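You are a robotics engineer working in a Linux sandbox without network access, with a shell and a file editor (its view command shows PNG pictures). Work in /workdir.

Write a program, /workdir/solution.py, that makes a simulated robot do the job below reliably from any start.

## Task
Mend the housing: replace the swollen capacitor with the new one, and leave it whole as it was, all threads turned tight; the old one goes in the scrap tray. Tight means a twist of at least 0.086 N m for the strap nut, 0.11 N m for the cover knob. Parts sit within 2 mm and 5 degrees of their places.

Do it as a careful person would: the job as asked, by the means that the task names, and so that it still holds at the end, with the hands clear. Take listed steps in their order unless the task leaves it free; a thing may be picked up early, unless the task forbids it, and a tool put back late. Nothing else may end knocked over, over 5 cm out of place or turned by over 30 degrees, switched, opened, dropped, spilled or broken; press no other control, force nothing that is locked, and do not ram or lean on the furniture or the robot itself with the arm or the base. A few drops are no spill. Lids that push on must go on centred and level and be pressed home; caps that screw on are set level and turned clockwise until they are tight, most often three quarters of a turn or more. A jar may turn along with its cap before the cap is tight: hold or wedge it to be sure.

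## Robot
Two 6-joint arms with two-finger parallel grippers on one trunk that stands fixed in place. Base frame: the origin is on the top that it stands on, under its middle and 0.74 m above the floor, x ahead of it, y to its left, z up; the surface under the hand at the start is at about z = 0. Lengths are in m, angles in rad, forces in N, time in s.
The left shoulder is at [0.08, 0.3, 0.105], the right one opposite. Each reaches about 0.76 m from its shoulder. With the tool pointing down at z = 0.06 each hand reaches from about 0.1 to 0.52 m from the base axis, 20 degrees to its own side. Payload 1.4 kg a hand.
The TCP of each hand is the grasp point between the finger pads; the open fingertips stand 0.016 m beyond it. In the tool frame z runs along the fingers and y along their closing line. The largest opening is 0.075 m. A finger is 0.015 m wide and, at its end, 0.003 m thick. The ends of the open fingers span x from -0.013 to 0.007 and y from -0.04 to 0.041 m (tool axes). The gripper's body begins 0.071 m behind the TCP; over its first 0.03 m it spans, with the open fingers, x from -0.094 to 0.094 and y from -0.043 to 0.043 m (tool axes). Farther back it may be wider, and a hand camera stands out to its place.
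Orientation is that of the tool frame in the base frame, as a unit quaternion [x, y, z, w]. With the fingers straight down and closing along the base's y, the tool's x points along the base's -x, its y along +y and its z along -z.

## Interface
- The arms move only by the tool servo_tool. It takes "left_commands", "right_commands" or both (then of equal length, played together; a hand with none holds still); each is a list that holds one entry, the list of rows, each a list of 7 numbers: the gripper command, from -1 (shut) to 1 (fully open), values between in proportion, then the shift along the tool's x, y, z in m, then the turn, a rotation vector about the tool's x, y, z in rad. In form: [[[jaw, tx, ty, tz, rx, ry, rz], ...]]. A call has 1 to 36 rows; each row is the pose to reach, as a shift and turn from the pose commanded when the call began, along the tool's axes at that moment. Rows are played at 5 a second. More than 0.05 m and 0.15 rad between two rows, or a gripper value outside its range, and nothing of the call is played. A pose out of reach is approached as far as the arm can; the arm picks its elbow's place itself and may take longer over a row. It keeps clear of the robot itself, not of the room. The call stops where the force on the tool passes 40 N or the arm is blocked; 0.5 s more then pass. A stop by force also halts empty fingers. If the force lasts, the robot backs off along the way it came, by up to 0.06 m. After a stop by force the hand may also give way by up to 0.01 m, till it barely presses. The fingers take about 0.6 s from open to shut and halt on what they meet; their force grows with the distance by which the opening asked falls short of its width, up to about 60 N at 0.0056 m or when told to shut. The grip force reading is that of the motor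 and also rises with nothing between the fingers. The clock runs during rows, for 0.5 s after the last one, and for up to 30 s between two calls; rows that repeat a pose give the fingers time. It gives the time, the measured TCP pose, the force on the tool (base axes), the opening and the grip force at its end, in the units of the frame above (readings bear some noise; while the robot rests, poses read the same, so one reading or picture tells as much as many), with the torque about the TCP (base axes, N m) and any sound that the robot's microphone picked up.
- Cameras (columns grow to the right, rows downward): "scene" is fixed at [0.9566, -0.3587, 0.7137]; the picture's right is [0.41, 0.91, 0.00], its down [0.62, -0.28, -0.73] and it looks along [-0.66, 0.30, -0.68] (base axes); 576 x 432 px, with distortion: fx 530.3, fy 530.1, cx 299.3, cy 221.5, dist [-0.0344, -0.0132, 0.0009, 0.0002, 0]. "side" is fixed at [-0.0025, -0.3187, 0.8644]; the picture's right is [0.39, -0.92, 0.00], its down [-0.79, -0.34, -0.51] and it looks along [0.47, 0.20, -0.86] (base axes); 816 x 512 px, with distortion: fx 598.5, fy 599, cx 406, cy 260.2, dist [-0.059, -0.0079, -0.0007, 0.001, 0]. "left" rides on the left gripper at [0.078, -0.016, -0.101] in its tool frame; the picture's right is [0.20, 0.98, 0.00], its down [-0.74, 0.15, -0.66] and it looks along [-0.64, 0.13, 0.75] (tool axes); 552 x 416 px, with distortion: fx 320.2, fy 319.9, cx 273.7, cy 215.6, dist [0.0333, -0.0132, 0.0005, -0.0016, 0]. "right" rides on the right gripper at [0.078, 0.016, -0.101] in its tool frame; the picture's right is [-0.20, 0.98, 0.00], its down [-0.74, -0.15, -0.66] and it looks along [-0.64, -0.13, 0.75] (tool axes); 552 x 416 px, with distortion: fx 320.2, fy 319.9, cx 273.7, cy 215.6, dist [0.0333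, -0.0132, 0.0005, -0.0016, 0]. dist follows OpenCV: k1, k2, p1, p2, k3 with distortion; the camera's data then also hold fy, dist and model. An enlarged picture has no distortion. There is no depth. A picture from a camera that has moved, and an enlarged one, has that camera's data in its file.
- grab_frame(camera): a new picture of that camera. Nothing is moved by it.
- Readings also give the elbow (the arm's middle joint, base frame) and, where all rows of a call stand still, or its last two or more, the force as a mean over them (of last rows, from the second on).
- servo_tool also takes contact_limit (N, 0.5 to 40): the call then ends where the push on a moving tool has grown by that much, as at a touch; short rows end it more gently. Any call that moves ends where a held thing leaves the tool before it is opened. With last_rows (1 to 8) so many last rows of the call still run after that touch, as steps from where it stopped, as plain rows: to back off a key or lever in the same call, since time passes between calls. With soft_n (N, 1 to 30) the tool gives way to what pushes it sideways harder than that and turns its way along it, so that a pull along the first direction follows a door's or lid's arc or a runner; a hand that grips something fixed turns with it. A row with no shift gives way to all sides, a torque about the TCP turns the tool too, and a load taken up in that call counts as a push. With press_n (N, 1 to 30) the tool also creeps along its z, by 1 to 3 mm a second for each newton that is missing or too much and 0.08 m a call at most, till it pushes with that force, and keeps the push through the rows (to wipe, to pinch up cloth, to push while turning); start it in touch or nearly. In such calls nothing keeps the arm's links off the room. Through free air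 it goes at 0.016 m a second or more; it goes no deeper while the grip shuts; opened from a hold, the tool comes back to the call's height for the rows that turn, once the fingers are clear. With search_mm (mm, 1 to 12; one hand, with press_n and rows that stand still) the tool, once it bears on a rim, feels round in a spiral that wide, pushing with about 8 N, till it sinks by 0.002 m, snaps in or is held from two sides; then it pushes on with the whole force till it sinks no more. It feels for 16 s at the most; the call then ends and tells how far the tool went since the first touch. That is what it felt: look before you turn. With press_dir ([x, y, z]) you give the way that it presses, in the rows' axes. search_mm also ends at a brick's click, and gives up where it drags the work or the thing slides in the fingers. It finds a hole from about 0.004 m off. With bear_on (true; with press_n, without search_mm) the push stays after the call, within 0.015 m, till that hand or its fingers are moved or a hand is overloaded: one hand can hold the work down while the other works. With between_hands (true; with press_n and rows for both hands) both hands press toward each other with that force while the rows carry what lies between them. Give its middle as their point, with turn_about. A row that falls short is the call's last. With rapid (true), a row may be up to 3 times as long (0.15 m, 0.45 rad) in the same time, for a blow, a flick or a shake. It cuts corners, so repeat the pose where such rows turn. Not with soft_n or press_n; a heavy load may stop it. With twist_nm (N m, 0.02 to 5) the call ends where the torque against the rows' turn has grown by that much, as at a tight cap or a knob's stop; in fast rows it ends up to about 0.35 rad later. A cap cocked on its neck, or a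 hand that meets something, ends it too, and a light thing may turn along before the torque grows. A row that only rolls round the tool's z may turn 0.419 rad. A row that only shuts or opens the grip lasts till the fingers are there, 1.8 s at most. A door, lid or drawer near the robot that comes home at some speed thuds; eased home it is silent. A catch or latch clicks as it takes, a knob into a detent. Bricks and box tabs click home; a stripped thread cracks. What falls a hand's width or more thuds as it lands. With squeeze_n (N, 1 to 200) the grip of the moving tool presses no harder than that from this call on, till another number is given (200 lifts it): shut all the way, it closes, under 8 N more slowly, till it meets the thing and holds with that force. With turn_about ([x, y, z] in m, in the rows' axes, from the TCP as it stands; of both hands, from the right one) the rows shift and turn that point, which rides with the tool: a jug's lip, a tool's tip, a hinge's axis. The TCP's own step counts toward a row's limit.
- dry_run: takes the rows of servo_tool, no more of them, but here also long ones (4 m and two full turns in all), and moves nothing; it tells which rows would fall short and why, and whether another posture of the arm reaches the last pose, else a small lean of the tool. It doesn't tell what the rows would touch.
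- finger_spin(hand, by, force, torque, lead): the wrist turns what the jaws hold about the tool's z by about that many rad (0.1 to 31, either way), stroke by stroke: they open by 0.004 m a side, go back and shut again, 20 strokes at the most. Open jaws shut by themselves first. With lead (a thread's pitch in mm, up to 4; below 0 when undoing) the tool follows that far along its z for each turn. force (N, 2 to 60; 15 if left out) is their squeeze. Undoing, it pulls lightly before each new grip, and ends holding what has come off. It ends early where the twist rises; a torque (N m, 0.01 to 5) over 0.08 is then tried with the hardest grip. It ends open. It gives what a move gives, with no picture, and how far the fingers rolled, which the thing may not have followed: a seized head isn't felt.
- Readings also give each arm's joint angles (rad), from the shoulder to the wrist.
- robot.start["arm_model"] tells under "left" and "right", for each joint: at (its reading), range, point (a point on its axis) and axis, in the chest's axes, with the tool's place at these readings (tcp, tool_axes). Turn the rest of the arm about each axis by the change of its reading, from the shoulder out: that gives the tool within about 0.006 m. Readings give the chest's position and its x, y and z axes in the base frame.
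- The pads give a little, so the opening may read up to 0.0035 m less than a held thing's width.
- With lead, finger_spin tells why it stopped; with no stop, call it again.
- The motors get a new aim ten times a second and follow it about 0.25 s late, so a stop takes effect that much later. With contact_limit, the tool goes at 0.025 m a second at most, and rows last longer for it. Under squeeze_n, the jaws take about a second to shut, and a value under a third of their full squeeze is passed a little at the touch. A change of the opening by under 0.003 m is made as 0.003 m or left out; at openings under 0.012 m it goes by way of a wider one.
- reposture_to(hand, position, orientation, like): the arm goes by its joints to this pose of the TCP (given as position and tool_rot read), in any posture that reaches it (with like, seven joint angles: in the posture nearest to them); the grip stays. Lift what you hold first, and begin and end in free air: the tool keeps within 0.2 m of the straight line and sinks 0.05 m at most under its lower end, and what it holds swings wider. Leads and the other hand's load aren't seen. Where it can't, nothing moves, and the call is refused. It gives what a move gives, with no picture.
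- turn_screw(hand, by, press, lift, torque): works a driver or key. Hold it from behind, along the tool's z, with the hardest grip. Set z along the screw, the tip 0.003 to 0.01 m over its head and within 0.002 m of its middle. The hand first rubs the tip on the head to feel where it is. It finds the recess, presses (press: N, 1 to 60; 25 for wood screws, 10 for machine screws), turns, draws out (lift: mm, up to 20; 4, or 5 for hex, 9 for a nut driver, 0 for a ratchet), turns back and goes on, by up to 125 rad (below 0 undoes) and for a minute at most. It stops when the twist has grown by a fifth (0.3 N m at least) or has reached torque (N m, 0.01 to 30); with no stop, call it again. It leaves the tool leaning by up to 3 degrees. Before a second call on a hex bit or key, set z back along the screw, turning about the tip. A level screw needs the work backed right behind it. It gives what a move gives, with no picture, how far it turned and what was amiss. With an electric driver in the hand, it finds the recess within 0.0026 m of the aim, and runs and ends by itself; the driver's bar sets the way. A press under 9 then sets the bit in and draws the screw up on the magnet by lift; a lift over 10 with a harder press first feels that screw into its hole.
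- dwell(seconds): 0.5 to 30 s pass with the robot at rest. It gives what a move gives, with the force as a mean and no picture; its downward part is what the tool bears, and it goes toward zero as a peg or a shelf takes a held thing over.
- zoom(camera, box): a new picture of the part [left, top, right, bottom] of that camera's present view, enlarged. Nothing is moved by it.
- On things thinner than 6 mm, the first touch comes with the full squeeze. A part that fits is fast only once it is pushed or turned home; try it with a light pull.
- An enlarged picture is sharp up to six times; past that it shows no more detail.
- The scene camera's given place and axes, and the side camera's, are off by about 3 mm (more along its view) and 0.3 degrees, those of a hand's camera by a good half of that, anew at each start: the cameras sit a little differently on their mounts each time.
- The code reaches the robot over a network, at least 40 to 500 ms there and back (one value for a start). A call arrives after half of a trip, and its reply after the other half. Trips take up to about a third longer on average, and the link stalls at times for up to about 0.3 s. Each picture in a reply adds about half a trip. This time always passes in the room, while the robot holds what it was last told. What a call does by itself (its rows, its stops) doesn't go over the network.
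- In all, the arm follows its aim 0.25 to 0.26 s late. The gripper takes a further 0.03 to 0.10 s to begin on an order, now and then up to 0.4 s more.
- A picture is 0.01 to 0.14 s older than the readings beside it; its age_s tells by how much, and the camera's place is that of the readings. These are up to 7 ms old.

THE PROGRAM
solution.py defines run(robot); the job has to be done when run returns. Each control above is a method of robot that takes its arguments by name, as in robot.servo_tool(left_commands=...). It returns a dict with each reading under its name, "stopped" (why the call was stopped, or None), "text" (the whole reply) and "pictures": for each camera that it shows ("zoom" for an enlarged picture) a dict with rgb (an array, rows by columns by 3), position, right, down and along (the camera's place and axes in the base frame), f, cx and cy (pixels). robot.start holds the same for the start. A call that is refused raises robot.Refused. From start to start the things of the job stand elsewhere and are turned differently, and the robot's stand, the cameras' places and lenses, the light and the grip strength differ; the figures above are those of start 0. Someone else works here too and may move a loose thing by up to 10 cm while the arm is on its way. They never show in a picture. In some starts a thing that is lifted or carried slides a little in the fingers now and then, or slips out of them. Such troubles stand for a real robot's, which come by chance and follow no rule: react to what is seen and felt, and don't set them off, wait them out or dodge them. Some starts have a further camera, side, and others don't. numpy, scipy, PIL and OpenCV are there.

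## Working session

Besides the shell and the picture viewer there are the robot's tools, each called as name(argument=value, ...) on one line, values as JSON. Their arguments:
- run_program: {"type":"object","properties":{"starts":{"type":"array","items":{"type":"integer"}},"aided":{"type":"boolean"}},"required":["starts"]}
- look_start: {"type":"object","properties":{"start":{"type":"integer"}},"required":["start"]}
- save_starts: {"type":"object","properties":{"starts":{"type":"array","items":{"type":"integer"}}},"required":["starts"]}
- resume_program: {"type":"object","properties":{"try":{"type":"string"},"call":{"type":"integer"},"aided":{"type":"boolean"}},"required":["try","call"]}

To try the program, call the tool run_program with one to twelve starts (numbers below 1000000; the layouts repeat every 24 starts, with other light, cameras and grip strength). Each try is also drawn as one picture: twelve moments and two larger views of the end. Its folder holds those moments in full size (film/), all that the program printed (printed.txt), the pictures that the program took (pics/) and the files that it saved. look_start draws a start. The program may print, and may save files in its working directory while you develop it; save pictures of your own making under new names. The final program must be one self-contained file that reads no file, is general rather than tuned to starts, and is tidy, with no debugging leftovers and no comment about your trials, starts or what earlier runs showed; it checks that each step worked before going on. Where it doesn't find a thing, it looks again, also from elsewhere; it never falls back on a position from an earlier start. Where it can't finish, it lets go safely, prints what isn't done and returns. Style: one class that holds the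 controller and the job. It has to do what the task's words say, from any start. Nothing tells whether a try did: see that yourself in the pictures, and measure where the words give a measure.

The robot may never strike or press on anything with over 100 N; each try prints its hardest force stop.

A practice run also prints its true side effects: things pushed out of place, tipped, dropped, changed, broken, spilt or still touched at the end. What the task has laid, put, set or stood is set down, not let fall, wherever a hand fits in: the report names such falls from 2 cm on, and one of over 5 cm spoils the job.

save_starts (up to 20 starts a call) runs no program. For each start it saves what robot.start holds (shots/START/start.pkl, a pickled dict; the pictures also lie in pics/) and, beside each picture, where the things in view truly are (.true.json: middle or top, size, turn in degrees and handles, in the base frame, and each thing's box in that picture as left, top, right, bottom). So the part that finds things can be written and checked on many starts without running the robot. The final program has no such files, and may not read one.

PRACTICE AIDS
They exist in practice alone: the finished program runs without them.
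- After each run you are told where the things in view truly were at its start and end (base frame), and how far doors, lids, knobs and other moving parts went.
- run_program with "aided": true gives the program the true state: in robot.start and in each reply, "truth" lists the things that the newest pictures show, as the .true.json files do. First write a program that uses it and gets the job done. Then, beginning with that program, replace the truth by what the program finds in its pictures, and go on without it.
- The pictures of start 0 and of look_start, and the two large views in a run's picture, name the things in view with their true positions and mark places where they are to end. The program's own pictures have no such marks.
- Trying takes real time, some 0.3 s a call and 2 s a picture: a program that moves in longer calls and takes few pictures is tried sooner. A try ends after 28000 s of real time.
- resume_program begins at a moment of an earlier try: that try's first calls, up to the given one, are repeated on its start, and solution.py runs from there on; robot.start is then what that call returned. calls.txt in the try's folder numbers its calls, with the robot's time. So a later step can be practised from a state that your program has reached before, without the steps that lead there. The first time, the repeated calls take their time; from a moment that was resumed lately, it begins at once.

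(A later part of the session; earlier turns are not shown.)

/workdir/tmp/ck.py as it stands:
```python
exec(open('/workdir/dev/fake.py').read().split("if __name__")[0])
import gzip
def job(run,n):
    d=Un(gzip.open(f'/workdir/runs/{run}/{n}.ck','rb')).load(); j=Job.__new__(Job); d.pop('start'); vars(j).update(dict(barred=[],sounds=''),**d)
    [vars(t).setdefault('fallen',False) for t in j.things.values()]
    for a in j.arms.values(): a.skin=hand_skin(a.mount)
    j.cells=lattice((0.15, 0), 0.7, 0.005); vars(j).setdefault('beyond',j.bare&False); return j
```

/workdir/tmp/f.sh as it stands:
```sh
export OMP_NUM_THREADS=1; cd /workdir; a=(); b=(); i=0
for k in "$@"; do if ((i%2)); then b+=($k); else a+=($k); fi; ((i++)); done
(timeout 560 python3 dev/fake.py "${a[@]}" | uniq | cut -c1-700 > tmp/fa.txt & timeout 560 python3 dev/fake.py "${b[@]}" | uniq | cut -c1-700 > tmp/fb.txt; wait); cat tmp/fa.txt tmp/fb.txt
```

```bash
cd /workdir; cat tmp/p2.py; bash tmp/f.sh 0 1 3 6 8 11
```

```text
exec(open('/workdir/tmp/ck.py').read())
def cycle(j,t,n=5,handy=None):
    """ideal pick and place cycles"""
    for k in range(n):
        if j.standing(t) and (handy or j.fitting_grip)(t): return print('  done after',k)
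        t0=time.time(); g,w,o=j.first_grip(t); loc=inverse(g)@j.place(t); sl=np.arccos(g[:3,2]@-t.local[:3,2])/DEG
        t.holder,t.local,t.square,t.width=("hand",squared(t.kind,loc),True,w); j.held=t
        goal=next(j.righting(t)(inverse(t.local),w+(.022 if t.kind is COVER else .012)),None)
        if goal is None: return print('  NO LANDING lean %.0f'%(np.arccos(-g[2,2])/DEG*np.sign(g[2,0])))
        pass; P=goal@t.local; tilt=np.arccos(P[2,2].clip(-1,1))/DEG
        up=P[2,:3]; up=EZ if tilt<35 else -EZ if tilt>(150 if t.kind is STRAP else 125) else (EX,EY)[int(abs(up[1])>abs(up[0]))]*np.sign(up[int(abs(up[1])>abs(up[0]))]) if t.kind.period else unit(up*(1,1,0))
        R=raising(P[:3,:3]@up)@P[:3,:3]; P=resting(t.kind,R,carry(P,t.kind.middle)*(1,1,0)); t.holder,t.local,j.held='table',P,None
        print('  lean %.0f slant %.0f -> tilt %.0f'%(np.arccos(-g[2,2])/DEG*np.sign(g[2,0]),sl,tilt),'land lean %.0f'%(np.arccos(-goal[2,2])/DEG*np.sign(goal[2,0])),j.middle(t)*1e3,'turn %.2f'%wrap(heading(-P[:3,2])-j.outward(P[:3,3])),'%.0fs'%(time.time()-t0),flush=True)
    print('  LOOP')
if __name__=='__main__' and len(sys.argv)==1:
    j=job('044_start131',4); d=load('044_start131',False); t=j.things['new capacitor']; j.reserve()
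    cycle(j,t,handy=lambda t:True)
    j=job('042_start6',16); t=j.things['knob']; t.local=overturned(KNOB,flattened(t.local)); cycle(j,t)
0 r OK | sim 964 calls 402 cpu 34 | [r607 l51 ro30 s39 o54] new>r248 ob:0.22/3.0 kno>r358 cov>r346  1:0.22/3.5 nut>r277  2:0.22/3.5 nut>r251 str>r363 old>r264
3 l OK | sim 995 calls 415 cpu 47 | [r148 l0 ro79 s90 o54] new>r252L90 [r235 l51 ro-60 s39 o54] new>r241 ob:0.12/3.7 kno>r276 cov>r348  1:0.22/3.1 nut>r361  2:0.22/3.1 nut>r315 str>r240 old>r644L34
8 l OK | sim 949 calls 384 cpu 43 | [r203 l56 ro-45 s41 o54] new>r234 ob:0.22/3.7 kno>r409 cov>r418  1:0.30/3.1 nut>r323  2:0.22/3.1 nut>r237 str>r364 old>r553L17
1 l OK | sim 1004 calls 423 cpu 42 | [r241 l0 ro-91 s90 o54] new>r252L90 [r234 l51 ro-60 s39 o54] new>r241 ob:0.22/3.3 kno>r357 cov>r241  1:0.22/3.1 nut>r339  2:0.22/3.1 nut>r290 str>r422 old>r603L26
6 r OK | sim 1105 calls 498 cpu 67 | [r706 l58 ro8 s143 o67] new>r475L111 [r467 l14 ro18 s100 o53] new>r450L95 [r423 l56 ro-35 s39 o54] new>r246 ob:0.22/3.7 kno>r351 cov>r415  1:0.22/2.0 nut>r310  2:0.22/2.2 nut>r277 str>r222 old>r197
11 l OK | sim 1043 calls 450 cpu 67 | [r544 l28 ro1 s118 o54] new>r247L114 [r237 l16 ro27 s102 o53] new>r255L99 [r239 l4 ro119 s94 o53] new>r265L96 [r237 l56 ro28 s40 o54] new>r249 ob:0.22/3.3 kno>r357 cov>r244  1:0.22/3.1 nut>r275  2:0.22/3.1 nut>r374 str>r216 old>r208
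```

```bash
cd /workdir; cat src/f_plan.py
```

```text
    # -------------------------------------------------------------- planning moves

    def place(self, thing):
        frames = {"table": lambda: np.eye(4), "housing": self.housing, "hand": self.tool}
        return frames[thing.holder]() @ thing.local

    def middle(self, thing):
        return carry(self.place(thing), thing.kind.middle)

    def home(self, thing):
        return self.housing() @ thing.seat

    def solids(self, thing, place=None):
        place = self.place(thing) if place is None else place
        return [(place @ local, size) for local, size in thing.kind.solids]

    def foot(self, arm):
        x, y, _ = arm.points[0] / MM
        return [brick(x, y, 80, 200, 0, 12), drum(x, y, 68, 0, 160)]

    def links(self, arm):
        return [(pose(point), np.array([LINK])) for point in link_points(chain(arm, self.joints(arm))[1])]

    def obstacles(self, ignored=None):
        """All that the working arm has to keep clear of; its own foot comes first."""
        idle = next(arm for arm in self.arms.values() if arm is not self.arm)
        hand = [(self.read_pose(idle) @ place, size) for place, size in (brick(-5, 0, 215, 140, -160, -35), brick(-20, 0, 85, 120, -35, 25))]
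        mast = [(place, size + 0.015) for place, size in MAST]
        things = [thing for thing in self.things.values() if thing.holder != "hand" and thing is not ignored]
        return self.foot(self.arm) + self.foot(idle) + self.links(idle) + hand + mast + [solid for thing in things for solid in self.solids(thing)]

    def hand_points(self, opening):
        return self.arm.skin[:, :3] + self.arm.skin[:, 3:] * EY * opening / 2

    def room(self, q, points, solids):
        """At this posture, how far these points of the hand and the arm's links stay from the solids and from the table."""
        tool, joints, _ = self.true_chain(q)
        points = carry(tool, points)
        return np.array([min(clearance(points, solids), clearance(link_points(joints), solids[2:], LINK + 0.03) - LINK), points[:, 2].min()])

    def access(self, goal, lift, opening, solids, margin, floor=2.5 * MM, elbow=0.0):
        """Whether the hand can come to goal in a straight line from this shift off it, with the elbow bent by at least this much."""
        points, need = self.hand_points(opening), (margin, floor)
        at_goal = carry(goal, points)
        q = self.joints_for(goal) if at_goal[:, 2].min() >= floor and clearance(at_goal, solids, margin) >= margin else None
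        if q is None or q[2] < elbow:
            return False
        path = self.straight(shifted(goal, lift), 0.015, goal, q, 0.03)
        if path is None or any(np.abs(step - posture).max() < 0.2 for step in path for posture in self.barred):
            return False
        return all((self.room(step, points, solids) >= need).all() for step in [q] + path)

    def within_reach(self, goal):
        """The goal, drawn in by the few millimetres that bring it and the way to it within the arm's reach."""
        options = (shifted(goal, -step * level(self.outward(goal[:3, 3]))) for step in np.arange(0, 0.011, 0.002))
        return next((option for option in options if self.straight(option, margin=0.02)), goal)

    def steepest(self, point, roll=0.0):
        """The most upright pose in which the hand comfortably reaches a point, or None."""
        out = self.outward(point)
        goals = (tool_down(point, out + roll, lean, out) for lean in np.arange(0, 1.5, 0.1))
        return next((goal for goal in goals if self.joints_for(goal, margin=0.06) is not None), None)

    def detours(self, q):
        """Postures that lie above this one or nearer to the arm's base."""
        tool = self.true_chain(q)[0]
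        point, out = tool[:3, 3], self.outward(tool[:3, 3])
        roll, base, radius = np.clip(wrap(facing(tool) - out), -1.8, 1.8), self.arm.points[0] * (1, 1, 0), self.reach(point)
        places = [(radius, point[2] + 0.05, roll), (min(radius, 0.5), 0.16, roll), (min(radius, 0.45), 0.23, roll), (0.25, 0.2, roll),
                  (0.3, 0.3, roll), (0.28, 0.42, roll), (0.15, 0.17, roll), (0.15, 0.17, np.copysign(1.5, roll)), (0.14, 0.24, 0)]
        goals = [self.steepest(base + distance * level(out) + height * EZ, turn) for distance, height, turn in places]
        goals += [shifted(tool, shift) for shift in (0.03 * EZ, 0.08 * EZ, 0.03 * EZ - 0.06 * level(out))]
        postures = [self.joints_for(goal) for goal in goals if goal is not None]
        return [posture for posture in postures if posture is not None]

    def route(self, goal, margin):
        """Joint readings along a way to this pose that keeps this margin from everything, or None."""
        start, end, solids, points = self.joints(), self.joints_for(goal, margin=0.01), self.obstacles(), self.hand_points(self.gap())
        if end is None:
            return None
        if self.held:
            points = np.vstack([points, carry(self.held.local, self.held.kind.skin)])
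        ends = [(self.true_chain(q)[0][:3, 3], self.room(q, points, solids) - MM) for q in (start, end)]

        def free(q):
            tip = self.true_chain(q)[0][:3, 3]
            need = np.min([room + 0.25 * max(0, np.linalg.norm(tip - at) - 0.035) for at, room in ends] + [(margin, 0.025)], axis=0)
            return (self.room(q, points, solids) >= need).all()

        @cache
        def clear(a, b):
            return all(map(free, np.linspace(nodes[a], nodes[b], 3 * len(self.sweep(nodes[a], nodes[b])) + 1)[1:]))

        nodes = np.array([start, end])
        if not clear(0, 1):
            nodes = np.array([start, end, *filter(free, self.detours(start) + self.detours(end))])
        lengths = np.linalg.norm((nodes[:, None] - nodes) * (1, 1, 1, 1, 1, 0.5), axis=2) + 0.05
        while (before := dijkstra(lengths, indices=0, return_predecessors=True)[1])[1] >= 0:
            legs = [(before[1], 1)]
            while legs[0][0]:
                legs.insert(0, (before[legs[0][0]], legs[0][0]))
            blocked = next((leg for leg in legs if not clear(*leg)), None)
            if blocked is None:
                return [q for a, b in legs for q in self.sweep(nodes[a], nodes[b]) + [nodes[b]]][:-1]
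            lengths[blocked] = np.inf
        return None

    def travel(self, goal):
        if self.approach([goal]) is None:
            raise Mishap("there is no clear way for the arm")

    def approach(self, goals, off=None):
        """Go to the first of these poses to which there is a clear way, or to the shift off(pose) from it; gives that pose or None."""
        for margin, options in zip((0.016, 0.007), tee(islice(goals, 8))):
            for goal in options:
                path = self.route(shifted(goal, off(goal)) if off else goal, margin)
                if path is not None:
                    self.play(path)
                    return goal
        return None

    def unscreened(self, goal, point, solids):
        """Whether the hand's camera, in this pose, has a clear view of a point past these solids."""
        return clearance(np.linspace(point, carry(goal, self.arm.mount[:3, 3]), 14)[2:], solids) > 0.012

    def vantages(self, point, distance, rolls=ROLLS):
        """Poses from which the hand's camera looks down on a point from beyond the fingertips, the best first."""
        out, solids, options = self.outward(point), self.obstacles(), []
        for roll in rolls:
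            for lean in np.arange(0.0, 1.3, 0.12):
                goal = tool_down(point, out + roll, lean, out) @ pose((max(-0.005, 0.4 * distance - 0.06), 0, -distance))
                if self.access(goal, CENTRE, WIDE, solids, 0.02) and carry(goal, self.hand_points(WIDE))[:, 2].min() > 0.035:
                    steepness = unit((goal @ self.arm.mount)[:3, 3] - point)[2]
                    options.append((steepness - 0.06 * abs(roll) + 0.4 * self.unscreened(goal, point, solids), goal))
                    break
        return [goal for _, goal in sorted(options, key=lambda option: -option[0])]

    def depth_within(self, region):
        """For each cell of the table, how far it lies inside a region of cells."""
        return cv2.distanceTransform(region.reshape(int(len(region) ** 0.5), -1).astype(np.uint8), cv2.DIST_L2, 5).ravel() * 0.005

    def workspace(self):
        """The cells of the table from which the hand can take things: in its reach, and not behind the mast."""
        base, span = self.arm.points[0] * (1, 1, 0), self.reach(self.cells)
        rays = self.cells - base
        nearest = base + (rays @ -base / (span ** 2 + 1e-9)).clip(0, 1)[:, None] * rays
        return (np.linalg.norm(nearest, axis=1) > 0.1) & (self.reach(self.cells * (1, -1, 1)) > 0.12) & (span > 0.1) & (span < 0.57)

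    def spots(self, thing, near):
        """Bare places on the table where this thing can be left, the handiest first."""
        room = self.depth_within(self.bare)
        radius, span = np.linalg.norm(thing.kind.size[:2]) / 2 if thing.kind.period else thing.kind.size[0] / 2, self.reach(self.cells)
        usable = (room > radius + 0.012) & (span > 0.15) & (span < 0.5)
        points, room, span = self.cells[usable], room[usable], span[usable]
        for solid in self.obstacles(thing) + [solid for name, (_, solids) in self.reserved.items() if name != thing.name for solid in solids]:
            room = np.min([room] + [distances(points + height * EZ, solid) for height in (0.002, 0.02, 0.07)], axis=0)
        room -= radius
        scores = 2 * room.clip(max=0.045) - np.linalg.norm(points - near * (1, 1, 0), axis=1) - 2 * (np.abs(span - 0.3) - 0.06).clip(0)
        scores += 1.5 * self.depth_within(self.workspace())[usable].clip(max=0.1)
        return points[peaks(points, np.where(room > 0.014, scores, -np.inf), 0.03, -np.inf, 40)] if len(points) else points

    def landings(self, thing, grip, up, spots, opening, margin=0.008):
        """Poses in which the hand can leave a thing that it holds at grip on these spots, with its own direction up pointing up."""
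        solids, hand = self.obstacles(thing), raising(up) @ grip[:3, :3]
        keep_clear = [points for name, (points, _) in self.reserved.items() if name != thing.name and len(points)]
        for spot in spots:
            for roll in np.r_[ROLLS, 2.05, -2.05]:
                turn = rot(EZ * (self.outward(spot) + roll - facing(hand))) @ raising(up)
                place = resting(thing.kind, turn, spot)
                if any(clearance(points, self.solids(thing, place)) < 0.012 for points in keep_clear):
                    break
                goal = place @ grip
                if self.access(goal, self.backing(goal), opening, solids, margin, 0):
                    yield goal

    def standings(self, thing, grip, spots, opening, margin=0.008):
        """Poses in which the hand can leave a thing so that it stands, leaning it as little as keeps the hand off the table."""
        for tilt in thing.kind.tilts:
            up = unit(EZ - np.tan(tilt) * unit(grip[:3, 2] * (1, 1, 0)))
            if -grip[:3, 2] @ up > np.cos(50 * DEG) and (carry(grip, self.hand_points(opening)) @ up).min() > (thing.kind.skin @ up).min():
                yield from self.landings(thing, grip, up, spots, opening, margin)

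    def backing(self, goal):
        """The shift by which the hand draws back from a thing on the table."""
        return 0.042 * unit(EZ - 0.6 * goal[:3, 2])

    def holds(self, thing, place, leans=None):
        """Poses in which the hand holds an upright thing as it has to for fitting it."""
        point = carry(place, thing.kind.hold * EZ)
        yaws = heading(place[:3, 1]) + np.array([0, np.pi]) if thing.kind.period else self.outward(point) + ROLLS
        return (tip_at(point, yaw, lean) for lean in leans or thing.kind.leans for yaw in yaws)

    def fits_seat(self, thing, goal, margin=0.2 * MM):
        """Whether the hand can bring the thing to its seat, or take it from there, in this pose."""
        kind = thing.kind
        return self.access(goal, (max(kind.entry + 0.008, HOVER) + kind.rest) * EZ, kind.opening, self.obstacles(thing), margin)

    def turning_range(self, thing):
        """The lean, and the first and last yaw, of the longest stroke round a thread that has room to spare at both its ends."""
        point = carry(self.home(thing), thing.kind.hold * EZ)
        yaws, best = self.outward(point) + np.linspace(-1.85, 1.85, 21), (0.5, None)
        for rank, lean in enumerate(thing.kind.leans):
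            first = None
            for yaw in yaws:
                if self.fits_seat(thing, tip_at(point, yaw, lean), 3.5 * MM):
                    first = yaw if first is None else first
                    best = max(best, (yaw - first - 0.3 * rank, (lean, first, yaw)), key=lambda entry: entry[0])
                elif not self.fits_seat(thing, tip_at(point, yaw, lean)):
                    first = None
            if best[0] > 3.4 - 0.3 * rank:
                break
        if best[1] is None:
            raise Unfinished(f"the hand has no room to turn the {thing.name}")
        return best[1]

    def pinches(self, thing):
        """The lines along which the fingers may close on a thing as it lies: point, direction and width."""
        place, kind = self.place(thing), thing.kind
        waist, middle, down = carry(place, kind.hold * EZ if place[2, 2] > 0.8 else kind.waist), self.middle(thing), -place[:3, 2]
        around = [level(self.outward(middle) + turn) for turn in np.arange(8) * np.pi / 4]
        if kind is STRAP and down[2] > 0.8:
            return [(carry(place, 0.002 * EZ), place[:3, 1], kind.size[1])]
        if kind.period:
            lines = zip((waist, waist, middle), place[:3, :3].T, (kind.width, kind.solids[-1][1][1], kind.size[2]))
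            return [line for line in lines if abs(line[1][2]) < 0.5]
        if kind is COVER and down[2] > 0.8:
            return [(carry(place, 0.008 * EZ) + 0.061 * unit(axis - axis @ down * down), axis, 0.004) for axis in around]
        if abs(down[2]) > 0.8:
            return [(waist, axis, kind.width) for axis in around[:4]]
        return [(waist, unit(np.cross(EZ, down)), kind.width), (middle, down, kind.size[2])][:1 if kind is COVER else 2]

    def rough_grips(self, thing):
        """Ways to pick up a thing as it lies: pose, width and opening, with those first that let the hand stand it up."""
        down, options = -self.place(thing)[:3, 2], []
        skews, leans = np.array([0, 8, -8, 16, -16, 23, -23, 30, -30]) * DEG, np.array([0, 10, 20, 28, 34, 40, 45, 49, 51, 53, 56, 58]) * DEG
        if down[2] > 0.8:
            skews, leans = skews[:1], np.r_[leans, -leans[4:7]]
        for (point, axis, width), side, skew, lean in product(self.pinches(thing), (1, -1), skews, leans):
            yaw = heading(axis) + side * np.pi / 2 + skew
            hand = rot(-level(yaw) * side * np.arcsin(axis[2]) / 2) @ tool_down(CENTRE, yaw, lean)[:3, :3]
            slant = np.arccos(np.clip(hand[:, 2] @ down, -1, 1))
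            cost = abs(slant - 39 * DEG) if slant < 42 * DEG else 0.5 + 0.3 * lean + 0.3 * (level(yaw) @ down < -0.7)
            cost = {1: abs(slant - (170 if thing.kind is STRAP else 134) * DEG), -1: abs(lean - 0.2)}.get(int(down[2] / 0.8), cost) + 2 * abs(skew)
            for rise, short in product((0.003, 0.006, 0.009), (0.0, 0.007)):
                goal = pose(point + rise * EZ - short * level(yaw) - 0.009 * hand[:, 2], hand)
                options.append((cost + 30 * rise + 80 * short, goal, width, min(WIDE, width + 0.016 + 0.025 * abs(skew))))
        return [option[1:] for option in sorted(options, key=lambda option: option[0])]
```

```bash
cd /workdir; sed -n 1,310p src/h_skills.py
```

```text
    # -------------------------------------------------------------- taking and leaving things

    def grasp(self, thing, width):
        """Shut the fingers on a thing and check that it is there; a thing that lies tumbled may be caught askew."""
        place, size = self.place(thing), thing.kind.size
        self.set_jaw(squeeze_n=thing.kind.squeeze)
        thing.square = abs(self.gap() - width) < 0.002 + 0.04 * width
        if not (thing.square or not self.standing(thing) and min(0.8 * size.min(), 0.7 * width) < self.gap() < np.linalg.norm(size)):
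            self.missed(thing, width)
        local = inverse(self.tool()) @ place
        thing.width, thing.local = self.gap(), squared(thing.kind, local) if thing.square else local
        thing.holder, self.held = "hand", thing

    def missed(self, thing, width):
        """Draw back from a thing that the fingers did not get hold of."""
        self.set_jaw(min(WIDE, max(self.gap(), width) + 0.007))
        if thing.holder == "housing":
            self.rise(HOVER)
            self.sight_seated(thing)
        else:
            thing.sure = False
            self.draw_back(self.backing(self.tool()))
        raise Mishap(f"the fingers missed the {thing.name}")

    def release(self, holder, place, opening):
        self.slide(self.tool())
        self.held.holder, self.held.local, self.held, self.barred = holder, place, None, []
        self.set_jaw(opening)

    def lose(self, thing):
        """Note that a thing has fallen from where it was."""
        thing.local, thing.holder, thing.sure, thing.fallen = flattened(self.place(thing)), "table", False, True
        self.held = None

    def pick(self, thing, goal, width, opening):
        """Pick a thing up from the table, following it with the camera on the way down."""
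        self.set_jaw(opening)
        self.travel(shifted(goal, self.backing(goal)))
        for share, reach in ((0.45, 0.014), (0.0, 0.006)):
            before = self.place(thing)
            if not self.sight(thing, reach) and thing.doubts < 2:
                thing.sure, thing.doubts = False, thing.doubts + 1
                raise Mishap(f"the {thing.name} is not where it was")
            middle, turn = carry(before, thing.kind.middle), difference(self.place(thing), before)[3:]
            if np.linalg.norm(turn * (1, 1, 0.6)) > 0.25:
                raise Mishap(f"the {thing.name} lies otherwise than it seemed")
            goal = shifted(about(middle, turn[2]) @ goal, self.middle(thing) - middle)
            aim = self.within_reach(goal)
            self.slide(shifted(aim, share * self.backing(aim)), 0.008)
        self.settle(aim, 0.7 * MM)
        thing.doubts = 0
        if self.off(aim) > 0.006 or not self.standing(thing):
            self.barred.append(self.joints())
        if self.off(aim) > 0.006:
            self.missed(thing, width)
        self.grasp(thing, width)
        self.barred = []
        self.draw_back(self.within_reach(shifted(self.tool(), self.backing(aim)))[:3, 3] - self.tool()[:3, 3])

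    def set_down(self, plan, floor=0.0):
        """Lower the held thing until it bears on the floor, in the first pose that the plan gives for its grip, and let go."""
        thing = self.held
        opening = thing.width + (0.022 if thing.kind is COVER else 0.012)
        goal = self.approach(plan(inverse(thing.local), opening), self.backing)
        if goal is None:
            raise Mishap(f"there is no place to leave the {thing.name}")
        before = thing.local
        seen = self.sight_held()
        if np.linalg.norm(difference(thing.local, before)[3:]) > 2 * DEG and (goal @ before)[2, 2] > 0.99:
            goal = self.approach([*islice(plan(inverse(thing.local), opening), 1), goal], self.backing)
        goal = shifted(goal, (floor - carry(goal @ thing.local, thing.kind.skin)[:, 2].min()) * EZ)
        self.slide(shifted(goal, 0.012 * EZ), 0.015)
        heights = (self.press(goal, depth, 0.004) + depth for depth in (0.004, 0.009, 0.014))
        bears = any(height > 0.0025 for height in heights)
        if not bears or self.tool()[2, 3] > goal[2, 3] + 0.01:
            self.bare &= np.linalg.norm((self.cells - goal[:3, 3])[:, :2], axis=1) > (0.05 if bears else 0.09)
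            self.barred.append(self.joints())
            self.draw_back(self.backing(goal))
            raise Mishap(f"the {thing.name} did not come to rest on the table")
        place = self.place(thing)
        if seen and place[2, 2] > np.cos(thing.kind.tilts[-1] + 0.14):
            place = shifted(flattened(place), carry(place, thing.kind.skin)[:, 2].min() * EZ)
        self.release("table", place, opening)
        thing.sure = seen
        self.draw_back(self.backing(goal))

    def park(self):
        """Leave the held thing upright on the table, if possible where the camera will see it as the hand comes back."""
        thing = self.held
        spots, solids = self.spots(thing, self.middle(thing)), self.obstacles(thing)

        def plan(grip, opening):
            for goal in self.landings(thing, grip, EZ, spots[:20], opening):
                if self.unscreened(goal, carry(goal @ inverse(grip), thing.kind.middle), solids):
                    yield goal
            yield from self.standings(thing, grip, spots, opening)
            yield from self.landings(thing, grip, -grip[:3, 2], spots, opening)

        self.set_down(plan)

    def standing(self, thing):
        return thing.local[2, 2] > 0.9999

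    def first_grip(self, thing):
        """The best way to pick up a thing as it lies, with nothing else between the fingers; in a tight place they may brush its neighbours."""
        others, grips = self.obstacles(thing), self.rough_grips(thing)
        hollow = thing.kind is COVER and thing.local[2, 2] < -0.8
        solids = others + ([(thing.local @ place, size) for place, size in CUP] if hollow else self.solids(thing))
        uprights = [(place, size) for place, size in others if place[2, 3] > 0.02]
        floor = min(0.0, carry(self.place(thing), thing.kind.skin)[:, 2].min()) + 2.5 * MM
        for margin, elbow, share in ((2 * MM, 0.4, 1), (MM, 0.0, 1), (0.5 * MM, 0.0, 0.55), (-1.5 * MM, 0.0, 0.45), (-3 * MM, 0.0, 0.45)):
            for goal, width, opening in grips:
                opening = width + share * (opening - width)
                if (self.access(goal, self.backing(goal), opening, solids, margin, floor, elbow)
                        and clearance(carry(goal, self.hand_points(width)), others) > min(margin, -MM)
                        and all(clearance(carry(goal, self.hand_points(part * width)), uprights) > min(margin, 0) for part in (0, 0.5))):
                    return goal, width, opening
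        if self.barred:
            self.barred = []
            return self.first_grip(thing)
        thing.sure = False
        raise Mishap(f"the {thing.name} lies where the hand cannot take it")

    def fitting_grip(self, thing):
        """A pose in which the hand can take a standing part so as to fit it, and the turn that it will have on its seat; or None."""
        place, kind, solids = self.place(thing), thing.kind, self.obstacles(thing)
        leans = self.turning_range(thing)[:1] if kind.pitch else None
        goals = [goal for goal in self.holds(thing, place, leans)
                 if self.access(goal, self.backing(goal), kind.opening, solids, 2 * MM, place[2, 3] + 2 * MM, 0.4)]
        goals.sort(key=lambda goal: not self.unscreened(goal, self.middle(thing), solids))
        return next(((goal, turn) for turn, goal in product((0, np.pi) if kind.period else ROLLS, goals) if kind.pitch
                     or self.fits_seat(thing, self.home(thing) @ upright(CENTRE, turn) @ inverse(place) @ goal)), None)

    def righting(self, thing):
        """A plan for leaving a thing upright where the hand can take it again, or else lying so that it can be stood up."""
        spots, solids, kind = self.spots(thing, self.housing()[:3, 3]), self.obstacles(thing), thing.kind
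        up = self.place(thing)[2, :3]
        back = (up if abs(up[2]) < 0.7 else -thing.local[2, :3]) * (1, 1, 0)
        sides = sorted((EY, -EY) + (EX, -EX) * (kind is not STRAP), key=lambda axis: -axis @ back)[:2] if kind.period else [unit(back)]

        def plan(grip, opening):
            for goal in self.standings(thing, grip, spots, opening, 0.006) if thing.square or len(kind.tilts) > 1 else ():
                holds = self.holds(thing, flattened(goal @ inverse(grip)), (0.2,))
                if any(abs(wrap(facing(hold) - self.outward(hold[:3, 3]))) < 1.75
                       and self.access(hold, self.backing(hold), kind.opening, solids, 0.008) for hold in holds):
                    yield goal
            for side in sides:
                awkward, toward = [], unit(np.cross(side, np.cross(side, grip[:3, 2])))
                for tilt in (0, -0.2) if kind is COVER else (0, 0.2, 0.42) + (0.92,) * (kind is STRAP):
                    for goal in self.landings(thing, grip, unit(side + np.tan(tilt) * toward), spots, opening):
                        place = goal @ inverse(grip)
                        waist = carry(place, kind.waist) + 0.008 * EZ
                        steep, plumb = tip_at(waist, heading(-place[:3, 2]), 51 * DEG), tip_at(waist, heading(place[:3, 2]))
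                        turn = max(1.1, abs(wrap(facing(steep) - self.outward(steep[:3, 3]))))
                        room = next((room for room in (0.02, 0.008) if self.access(steep, self.backing(steep), opening, solids, room)), 0)
                        if turn == 1.1 and room == 0.02:
                            yield goal
                        else:
                            cost = -20 * room if room else 0.4 if self.access(plumb, self.backing(plumb), opening, solids, 0.008, elbow=0.4) else 1.2
                            awkward.append((turn + abs(tilt) + cost, goal))
                yield from (goal for _, goal in sorted(awkward, key=lambda option: option[0]))
            yield from self.landings(thing, grip, -grip[:3, 2], spots, opening)
        return plan

    def stand_up(self, thing, handy):
        """See to it that a thing stands upright where handy finds a use for it, and give what that finds."""
        for _ in range(8):
            if not self.held:
                if not thing.sure:
                    self.locate(thing)
                if thing.kind.pitch and thing.fallen and self.standing(thing):
                    self.check_face(thing)
                if self.standing(thing) and (found := handy(thing)):
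                    return found
                self.pick(thing, *self.first_grip(thing))
                self.sight_held()
            self.set_down(self.righting(thing))
            thing.sure = thing.sure and self.sight(thing)
        raise Mishap(f"the {thing.name} does not stay upright")

    def fetch(self, thing):
        """Pick a part up from the table in a grip with which it can be fitted."""
        goal, thing.turn = self.stand_up(thing, self.fitting_grip)
        self.pick(thing, goal, thing.kind.width, thing.kind.opening + 0.004)

    # -------------------------------------------------------------- working in the housing

    def reach_into(self, thing, aim):
        """Bring the open fingers round a part of the housing, never pushing on where they land on something; aim gives their pose."""
        self.set_jaw(thing.kind.opening)
        self.travel(shifted(aim(), HOVER * EZ))
        for _ in range(4):
            self.check_housing()
            self.slide(shifted(aim(), 0.014 * EZ), 0.01)
            self.settle(shifted(aim(), 0.014 * EZ), 0.7 * MM, 2)
            if self.press(aim(), 0, 0.005) < 0.003:
                return self.settle(aim(), tries=2)
            self.rise(HOVER - 0.005)
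        raise Mishap(f"the fingers do not get round the {thing.name}")

    def draw_out(self, thing):
        """Lift the held part straight off its seat, pulling harder step by step if it sticks."""
        start = self.tool()
        clear = self.home(thing)[2, 3] + thing.kind.entry + 0.008 - self.place(thing)[2, 3]
        for pull, pace in ((0.012, 0.003), (0.017, 0.05), (0.022, 0.05), (0.027, 0.05)):
            self.slide(self.within_reach(shifted(start, pull * EZ)), pace, bound=True)
            if self.tool()[2, 3] > start[2, 3] + 0.007:
                return self.rise(max(start[2, 3] + clear - self.tool()[2, 3], 0.003))
        self.slide(start, bound=True)
        self.release("housing", thing.seat, thing.kind.opening)
        raise Mishap(f"the {thing.name} does not come off")

    def lift_off(self, thing):
        goal = next((goal for goal in self.holds(thing, self.home(thing)) if self.fits_seat(thing, goal)), None)
        if goal is None:
            raise Unfinished(f"the hand cannot get at the {thing.name}")
        grip = inverse(self.housing()) @ goal
        self.reach_into(thing, lambda: self.housing() @ grip)
        self.grasp(thing, thing.kind.width)
        self.draw_out(thing)

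    def stroke(self, thing, grip, start, end, rise, pull=0.0, arch=0.0, step=0.27, **options):
        """Turn the hand round a thread from one yaw to another, holding its part at grip and following its rise."""
        axis, count = self.place_on_thread(thing), int(abs(end - start) / step) + 1
        steps = [(share, arch * min(1, 4 * share, 4 - 4 * share)) for share in np.linspace(0, 1, count + 1)[1:]]
        steps += [(1, pull / 2), (1, pull)] if pull else []
        poses = [upright(axis + (share * rise + extra) * EZ, start + share * (end - start)) @ grip for share, extra in steps]
        return self.follow(poses, **({"rapid": True} if step > 0.14 else {}), **options)

    def regrip(self, thing, grip, yaw, look):
        """Bring the open fingers round a nut or the knob at this yaw, for the next stroke."""
        def aim():
            return upright(self.place_on_thread(thing), yaw) @ grip

        if self.off(upright(self.place_on_thread(thing), self.hand_yaw()) @ grip) < 0.008:
            self.stroke(thing, grip, self.hand_yaw(), yaw, 0, arch=0.004, jaw=jaw_for(thing.kind.opening))
            if self.off(aim()) < 0.004:
                if look:
                    self.check_housing()
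                self.settle(aim(), MM, 1)
                if self.off(aim()) < 0.003:
                    return
            self.rise(HOVER)
        self.reach_into(thing, aim)

    def place_on_thread(self, thing):
        return self.home(thing)[:3, 3] + thing.raised * EZ

    def unscrew(self, thing):
        """Turn a nut or the knob until it comes off in the fingers."""
        kind = thing.kind
        lean, first, last = self.turning_range(thing)
        grip, rise = tip_at(kind.hold * EZ, 0, lean), kind.pitch * (last - first) / (2 * np.pi)
        for count in range(int(3 * kind.rest / rise)):
            self.regrip(thing, grip, first, count % 4 == 1)
            pull = 0.006 * (thing.raised + rise > 0.55 * kind.rest)
            self.stroke(thing, grip, first, last, rise, pull, jaw=-1.0, bound=True, squeeze_n=kind.squeeze)
            if self.gap() < 0.7 * kind.width:
                self.missed(thing, kind.width)
            thing.raised = min(thing.raised + rise, kind.rest)
            if pull and self.comes_up(upright(self.place_on_thread(thing), last) @ grip):
                thing.holder, thing.local, thing.width, thing.square, self.held = "hand", inverse(grip), self.gap(), True, thing
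                return self.draw_out(thing)
        raise Unfinished(f"the {thing.name} does not come loose")

    def comes_up(self, goal):
        """Whether the hand, which pulls lightly at a part on its thread, has risen from goal; in doubt it pulls a little harder."""
        height = self.tool()[2, 3] - goal[2, 3]
        if 1.7 * MM < height < 4.5 * MM:
            height = self.press(goal, -0.01)
            if height < 4.5 * MM:
                self.press(goal, 0)
        return height >= 4.5 * MM

    def take_off(self, thing):
        if thing.holder == "housing":
            (self.unscrew if thing.kind.pitch else self.lift_off)(thing)
        if thing.holder == "hand":
            self.park()
        elif thing.fallen:
            self.stand_up(thing, self.out_of_the_way)
        if not (self.closed() or self.yaw_known):
            self.study_housing()

    def out_of_the_way(self, thing):
        return np.linalg.norm((self.middle(thing) - self.housing()[:3, 3])[:2]) > 0.078 + thing.kind.size[0] / 2

    def scrap(self, thing):
        """Pull the old capacitor and set it down in the tray."""
        tray = self.things["tray"]
        if thing.holder == "housing":
            self.lift_off(thing)
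        elif thing.holder == "table":
            self.locate(thing)
            if self.in_tray(thing):
                return
            self.pick(thing, *self.first_grip(thing))
        self.locate(tray)
        self.set_down(self.binning(thing), 0.004)
        self.reserved.pop(thing.name, None)

    def in_tray(self, thing):
        return (np.abs(carry(inverse(self.place(self.things["tray"])), self.middle(thing))[:2]) < (0.06, 0.05)).all()

    def binning(self, thing):
        """A plan for leaving a capacitor in the tray, as squarely on one of its faces and as near the middle as the arm can."""
        tray = self.things["tray"]
        offsets = sorted(([x, y, 0.004] for x in np.linspace(-0.032, 0.032, 5) for y in np.linspace(-0.022, 0.022, 3)), key=np.linalg.norm)
        walls = self.solids(tray)[1:]
```

```bash
cd /workdir; sed -n 310,620p src/h_skills.py
```

```text
        walls = self.solids(tray)[1:]

        def plan(grip, opening):
            face = min(np.vstack([np.eye(3), -np.eye(3)]), key=lambda axis: axis @ grip[:3, 2])
            for tilt in np.r_[np.arange(0, 1.3, 0.15), -0.2, -0.4, -0.6]:
                up = np.cos(tilt) * face + np.sin(tilt) * unit(np.cross(face, np.cross(face, grip[:3, 0])))
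                for goal in self.landings(thing, grip, up, carry(self.place(tray), offsets), opening, 0.006):
                    if clearance(carry(goal @ inverse(grip), thing.kind.skin), walls) > 0.008:
                        yield goal
        return plan

    def seat(self, thing, aim, rests):
        """Lower the held part onto its seat, feeling round for it; aim gives the part's place, rests whether it has got there."""
        kind = thing.kind
        over = (kind.entry + 0.006) * EZ
        self.travel(shifted(aim() @ inverse(thing.local), over + 0.002 * EZ))
        for count in range(3 if kind is COVER else 7):
            if count % 2 == 0:
                view = self.look(self.place(thing)[:3, 3] * (1, 1, 0) + 0.05 * EZ, 0.075) if kind is not COVER else None
                if not self.sight_held():
                    break
                if view and not self.sight_housing(view=view):
                    self.check_housing()
            goal = aim() @ inverse(thing.local)
            if count:
                thing.misses += 1
                goal = shifted(goal, PROBES[thing.misses % len(PROBES)] * (1.1 * MM if kind is CAPACITOR else 1.5 * MM))
            if self.straight(goal) is None:
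                break
            self.slide(shifted(goal, over - 0.003 * EZ), 0.005)
            self.settle(shifted(goal, over - 0.003 * EZ), 0.35 * MM)
            if rests(goal):
                return
            self.slide(shifted(self.tool(), (goal[2, 3] - self.tool()[2, 3]) * EZ + over), 0.008, bound=True)
        self.park()
        if kind.pitch and thing.fallen and self.standing(thing):
            thing.local = overturned(kind, thing.local)
        raise Mishap(f"the {thing.name} does not go onto its seat")

    def press(self, goal, depth, pace=0.003):
        """Push down to this depth under goal, and give the height over goal at which the hand comes to rest."""
        self.slide(shifted(goal, -depth * EZ), pace, bound=True)
        return self.tool()[2, 3] - goal[2, 3]

    def plug_in(self, goal):
        """Press the capacitor into its socket; tells whether it has snapped in or holds against a light pull."""
        self.sounds = ""
        height = self.press(goal, 0.007)
        if height > CAPACITOR.entry + 0.4 * MM or height > CAPACITOR.entry - MM and self.press(goal, 0.013) > height - MM:
            return False
        if self.press(goal, 0.022) < 2.5 * MM and "snap" in self.sounds:
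            return True
        return self.press(goal, 0.03) < 2.5 * MM and ("snap" in self.sounds or self.press(goal, -0.007) < 0.003)

    def hang_on(self, goal):
        """Lower the strap over its studs; tells whether it lies on the pillars."""
        return self.press(goal, -0.007) < STRAP.entry - 2.2 * MM and self.press(goal, 0.003) < 1.8 * MM

    def close(self, goal):
        """Lower the cover over the post, and rock it about the post in a spiral until its skirt finds the rim; tells whether it did."""
        if self.press(goal, -0.03, 0.01) > 0.034 or self.press(goal, -0.014, 0.005) > 0.018:
            return False
        boss, light = carry(self.home(self.held), COVER.hold * EZ), shifted(goal, MM * EZ)
        self.press(light, 0)
        for turns in np.split(np.sqrt(np.arange(1, 85) * 7.0), 6):
            if self.tool()[2, 3] < goal[2, 3] + 3.2 * MM:
                break
            self.follow([pose(boss, rot(0.13 * DEG * turn * level(turn))) @ pose(-boss) @ light for turn in turns], bound=True)
        return self.press(goal, 0.003) < 2.8 * MM

    def fit(self, thing):
        """Put the held capacitor, strap or cover in its place."""
        rests = self.plug_in if thing.kind is CAPACITOR else self.hang_on if thing.kind is STRAP else self.close
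        self.seat(thing, lambda: self.home(thing) @ upright(CENTRE, thing.turn), rests)
        self.release("housing", thing.seat, thing.kind.opening)

    def start_thread(self, thing):
        """Set the held nut or knob on its thread and turn it until the thread holds it."""
        kind = thing.kind
        _, first, last = self.turning_range(thing)

        def aim():
            return upright(self.home(thing)[:3, 3], last - facing(inverse(thing.local)))

        def rests(goal):
            height = self.press(shifted(goal, kind.rest * EZ), 0.003)
            if height > 0.003:
                return False
            thing.raised = kind.rest + height
            start = self.hand_yaw()
            grip = inverse(upright(self.place_on_thread(thing), start)) @ self.tool()
            thing.holder, thing.local, held, self.held = "housing", thing.seat, thing.local, None
            self.stroke(thing, shifted(grip, -0.002 * EZ), start, first, 0, 0.009, bound=True)
            thing.holder, thing.local, self.held = "hand", held, thing
            if self.tool()[2, 3] < (self.place_on_thread(thing) + grip[:3, 3])[2] + 0.0035:
                return True
            self.slide(shifted(self.tool(), 0.005 * EZ))
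            self.stroke(thing, shifted(grip, 0.012 * EZ), first, last, 0)
            return False

        self.seat(thing, aim, rests)
        thing.raised = kind.rest - kind.pitch * (last - first) / (2 * np.pi)
        self.release("housing", thing.seat, kind.opening)

    def resists(self, thing, grip, yaw, squeeze):
        """Turn a thread on from this yaw in short steps until it bears its full twist; tells whether it does."""
        self.set_jaw(squeeze_n=squeeze)
        if self.gap() < 0.7 * thing.kind.width:
            self.missed(thing, thing.kind.width)
        for start in yaw - 0.12 * np.arange(9):
            self.stroke(thing, grip, start, start - 0.12, 0, step=0.1, bound=True)
            if -self.value("wrist_torque") @ self.tool()[:3, 2] > thing.kind.twist:
                return True
        return False

    def tighten(self, thing):
        """Turn a nut or the knob down until a twist stops the hand, and then on until it is felt to be tight."""
        kind = thing.kind
        lean, first, last = self.turning_range(thing)
        grip, hard, stopped = tip_at(kind.hold * EZ, 0, lean), 0, None
        for count in range(int(3 * kind.rest / kind.pitch * 2 * np.pi / (last - first))):
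            self.regrip(thing, grip, last, count % 4 == 1)
            squeeze = 40 if hard < 5 else 60
            if stopped:
                if self.resists(thing, grip, last, squeeze):
                    return self.set_jaw(kind.opening)
                stopped = None
            else:
                drop = min(thing.raised, kind.pitch * (last - first) / (2 * np.pi))
                loose = thing.raised - drop > 0.8 * kind.pitch
                options = dict(squeeze_n=kind.squeeze) if loose else dict(squeeze_n=squeeze, step=0.135, twist_nm=0.7 * kind.twist)
                stopped = self.stroke(thing, grip, last, first, -drop, jaw=-1.0, bound=True, **options) or hard > 6
                if self.gap() < 0.7 * kind.width:
                    self.missed(thing, kind.width)
            thing.raised = max(0.0, thing.raised - kind.pitch * (last - self.hand_yaw()) / (2 * np.pi))
            hard += not thing.raised
        raise Unfinished(f"the {thing.name} does not get tight")

    def put_on(self, thing):
        """Fit a part, and take it off again for another try if it is seen not to sit right."""
        if thing.holder != "housing":
            self.fetch(thing)
            (self.start_thread if thing.kind.pitch else self.fit)(thing)
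        if thing.kind.pitch:
            self.tighten(thing)
        self.rise(HOVER)
        height, tilt = self.sight_seated(thing)
        if height > 2.5 * MM or tilt > 5 * DEG:
            thing.raised = min(max(height, 0.0), thing.kind.rest)
            self.take_off(thing)
            raise Mishap(f"the {thing.name} did not sit right")
        self.reserved.pop(thing.name, None)

    # -------------------------------------------------------------- the whole job

    def lookouts(self):
        """High poses of the hand from which its camera overlooks the table."""
        base = self.arm.points[0] * (1, 1, 0)
        inward = -np.sign(base[1])
        goals = (self.steepest(base + 0.28 * level(inward * turn) + 0.4 * EZ, roll) for turn in (0.0, 0.9, -0.9, 1.7) for roll in (1.8, -1.8))
        return (goal for goal in goals if goal is not None)

    def take_stock(self):
        """Find the things, moving the arms out of the way and looking from the hands where some are hidden."""
        views = self.room_views()
        missing = self.survey(views)
        near = self.middle(self.things["housing"]) if "housing" in self.things else CENTRE
        for self.arm in sorted(self.arms.values(), key=lambda arm: self.reach(near, arm)):
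            for goal in self.lookouts() if missing else ():
                self.travel(goal)
                missing = self.survey(self.room_views()) and self.survey([self.look()])
                if not missing:
                    break
        if set(missing) - {"leaflet"}:
            raise Unfinished(f"not found: {', '.join(missing)}")
        self.map_table(views)

    def choose_arm(self):
        """Take the arm that reaches everything best, and put the other out of its way."""
        points = np.array([self.middle(self.things[name]) for name in ("housing", "tray", "new capacitor")])
        arm, idle = sorted(self.arms.values(), key=lambda arm: (self.reach(points, arm) * (1.55, 1.03, 1)).max())
        hand = self.read_pose(idle)[:3, 3]
        if np.linalg.norm((points - hand)[:, :2], axis=1).min() < 0.27 and self.reach(points, idle).min() < 0.33:
            self.arm = idle
            turn = max(np.linspace(-1.6, 1.6, 9), key=lambda turn: np.linalg.norm(points - idle.points[0] - 0.25 * level(turn), axis=1).min())
            self.travel(self.steepest(idle.points[0] * (1, 1, 0) + 0.25 * level(turn) + 0.32 * EZ))
        self.arm = arm
        housing = self.things["housing"]
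        arm.guess[SITE] = arm.fix[SITE] = (*housing.local[:2, 3], 0)
        housing.holder, housing.local = "housing", np.eye(4)
        for name, (kind, seat) in PARTS.items():
            self.things.setdefault(name, new_thing(name, kind, "housing", pose(seat))).seat = pose(seat)

    def study_housing(self):
        """Look at the housing from several sides, which shows how the arm's readings err."""
        found, camera_known = 0, self.arm.lens_shift.any()
        self.set_jaw(WIDE)
        for rolls in ((0, 0.4, -0.4), (1.2, 0.8, 0.4), (-1.2, -0.8, -0.4), (0, 0.4, -0.4)):
            point = self.housing()[:3, 3] + (0.06 if found < 3 else 0.045) * EZ
            goal = next((goal for roll in rolls for goal in self.vantages(point, 0.1, [roll])), None)
            if goal is not None:
                self.travel(goal)
                camera_known = camera_known or self.find_camera()
                found += self.sight_housing(0.03 if found < 2 else 0.01)
        if found < 2:
            self.things["housing"].sure = False
            raise Mishap("the housing is not where it was")

    def find_housing(self):
        """Find the housing again after it has been moved."""
        self.withdraw()
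        self.scan_housing(self.room_views())
        if self.held:
            self.park()
        self.set_jaw(WIDE)
        self.approach(self.vantages(self.housing()[:3, 3] + 0.06 * EZ, 0.15))
        self.scan_housing([self.look()])
        self.things["housing"].sure = True
        self.study_housing()

    def recoil(self):
        """Let go of what is fixed, and lift the hand clear of where it was at work."""
        if not self.held and self.arm.jaw < 0 and self.gap() > (self.arm.jaw + 1) * WIDE / 2 + 0.003:
            self.set_jaw(self.gap() + 0.007)
        if self.tool()[2, 3] < 0.125:
            self.rise(HOVER)

    def attempt(self, step, *arguments):
        """Do a step, and do it again after a mishap."""
        for count in range(12):
            try:
                if count:
                    self.recoil()
                if "housing" in self.things and not self.things["housing"].sure:
                    self.find_housing()
                return step(*arguments)
            except Mishap as mishap:
                print(f"Trying again: {mishap}.")
                reason = mishap
        raise Unfinished(reason)

    def reserve(self):
        """Keep room for the hand at the tray and for the cover on the table."""
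        old, cover = self.things["old capacitor"], self.things["cover"]
        goal = next(self.binning(old)(tip_at(CAPACITOR.hold * EZ, np.pi / 2, 0.1), 0.05), None)
        if goal is not None:
            self.reserved[old.name] = carry(goal, self.hand_points(0.05)), []
        for spot in self.spots(cover, self.housing()[:3, 3])[:1]:
            self.reserved[cover.name] = np.zeros((0, 3)), self.solids(cover, pose(spot))

    def withdraw(self):
        """Take the hand up and away from everything."""
        base = self.arm.points[0] * (1, 1, 0)
        self.travel(self.steepest(base + 0.25 * level(self.outward(self.tool()[:3, 3])) + 0.22 * EZ))

    def find_spare(self, thing):
        """Find the new capacitor, and make sure of the board on or beside which it lies."""
        self.locate(thing)
        board = self.things.get("board") or new_thing("board", BOARD, sure=False)
        for count in range(2):
            if board.sure or count and self.approach(self.vantages(self.middle(board), 0.15)) is None:
                break
            view = self.look()
            feet = self.patches(board, view, self.middle(thing), 0.13)[:2]
            if not any(self.sight_flat(board, view, 0.04, foot) for foot in feet) and feet:
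                if board.local is None or np.linalg.norm(self.middle(board) - feet[0]) > 0.05:
                    board.local = upright(feet[0])
            if board.local is None:
                break
            self.things["board"] = board

    def prepare(self):
        """Share out the room on the table, and stand the new capacitor ready."""
        new = self.things["new capacitor"]
        self.map_table(self.room_views())
        self.reserve()
        self.stand_up(new, lambda thing: self.reach(self.middle(thing)) < 0.45)
        holds = self.holds(new, self.place(new), (0.1,))
        self.reserved[new.name] = np.vstack([carry(hold, self.hand_points(0.05)) for hold in holds]), []

    def steps(self):
        names = list(PARTS)[:5]
        return ([("find the things", self.take_stock), ("choose an arm", self.choose_arm), ("measure the housing", self.study_housing),
                 ("find the new capacitor", self.find_spare, "new capacitor"), ("stand the new capacitor ready", self.prepare)]
                + [(f"take the {name} off", self.take_off, name) for name in names]
                + [("put the old capacitor in the tray", self.scrap, "old capacitor")]
                + [(f"fit the {name}", self.put_on, name) for name in ["new capacitor"] + names[::-1]] + [("clear the hands", self.withdraw)])

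    def give_up(self):
        """Leave what is held, and take the hand away."""
        for step in [self.recoil, self.park] * 3 + [self.withdraw]:
            with suppress(Unfinished, Mishap, self.robot.Refused):
                if self.held or step != self.park:
                    step()

    def mend(self):
        steps = self.steps()
        for index, (_, step, *names) in enumerate(steps):
            try:
                self.attempt(step, *(self.things[name] for name in names))
            except (Unfinished, self.robot.Refused) as reason:
                self.give_up()
                print(f"Stopped: {reason}. Not done: {'; '.join(words for words, *_ in steps[index:])}.")
                return
        print("The capacitor is replaced and the housing is closed and tight.")


def run(robot):
    Job(robot).mend()
```

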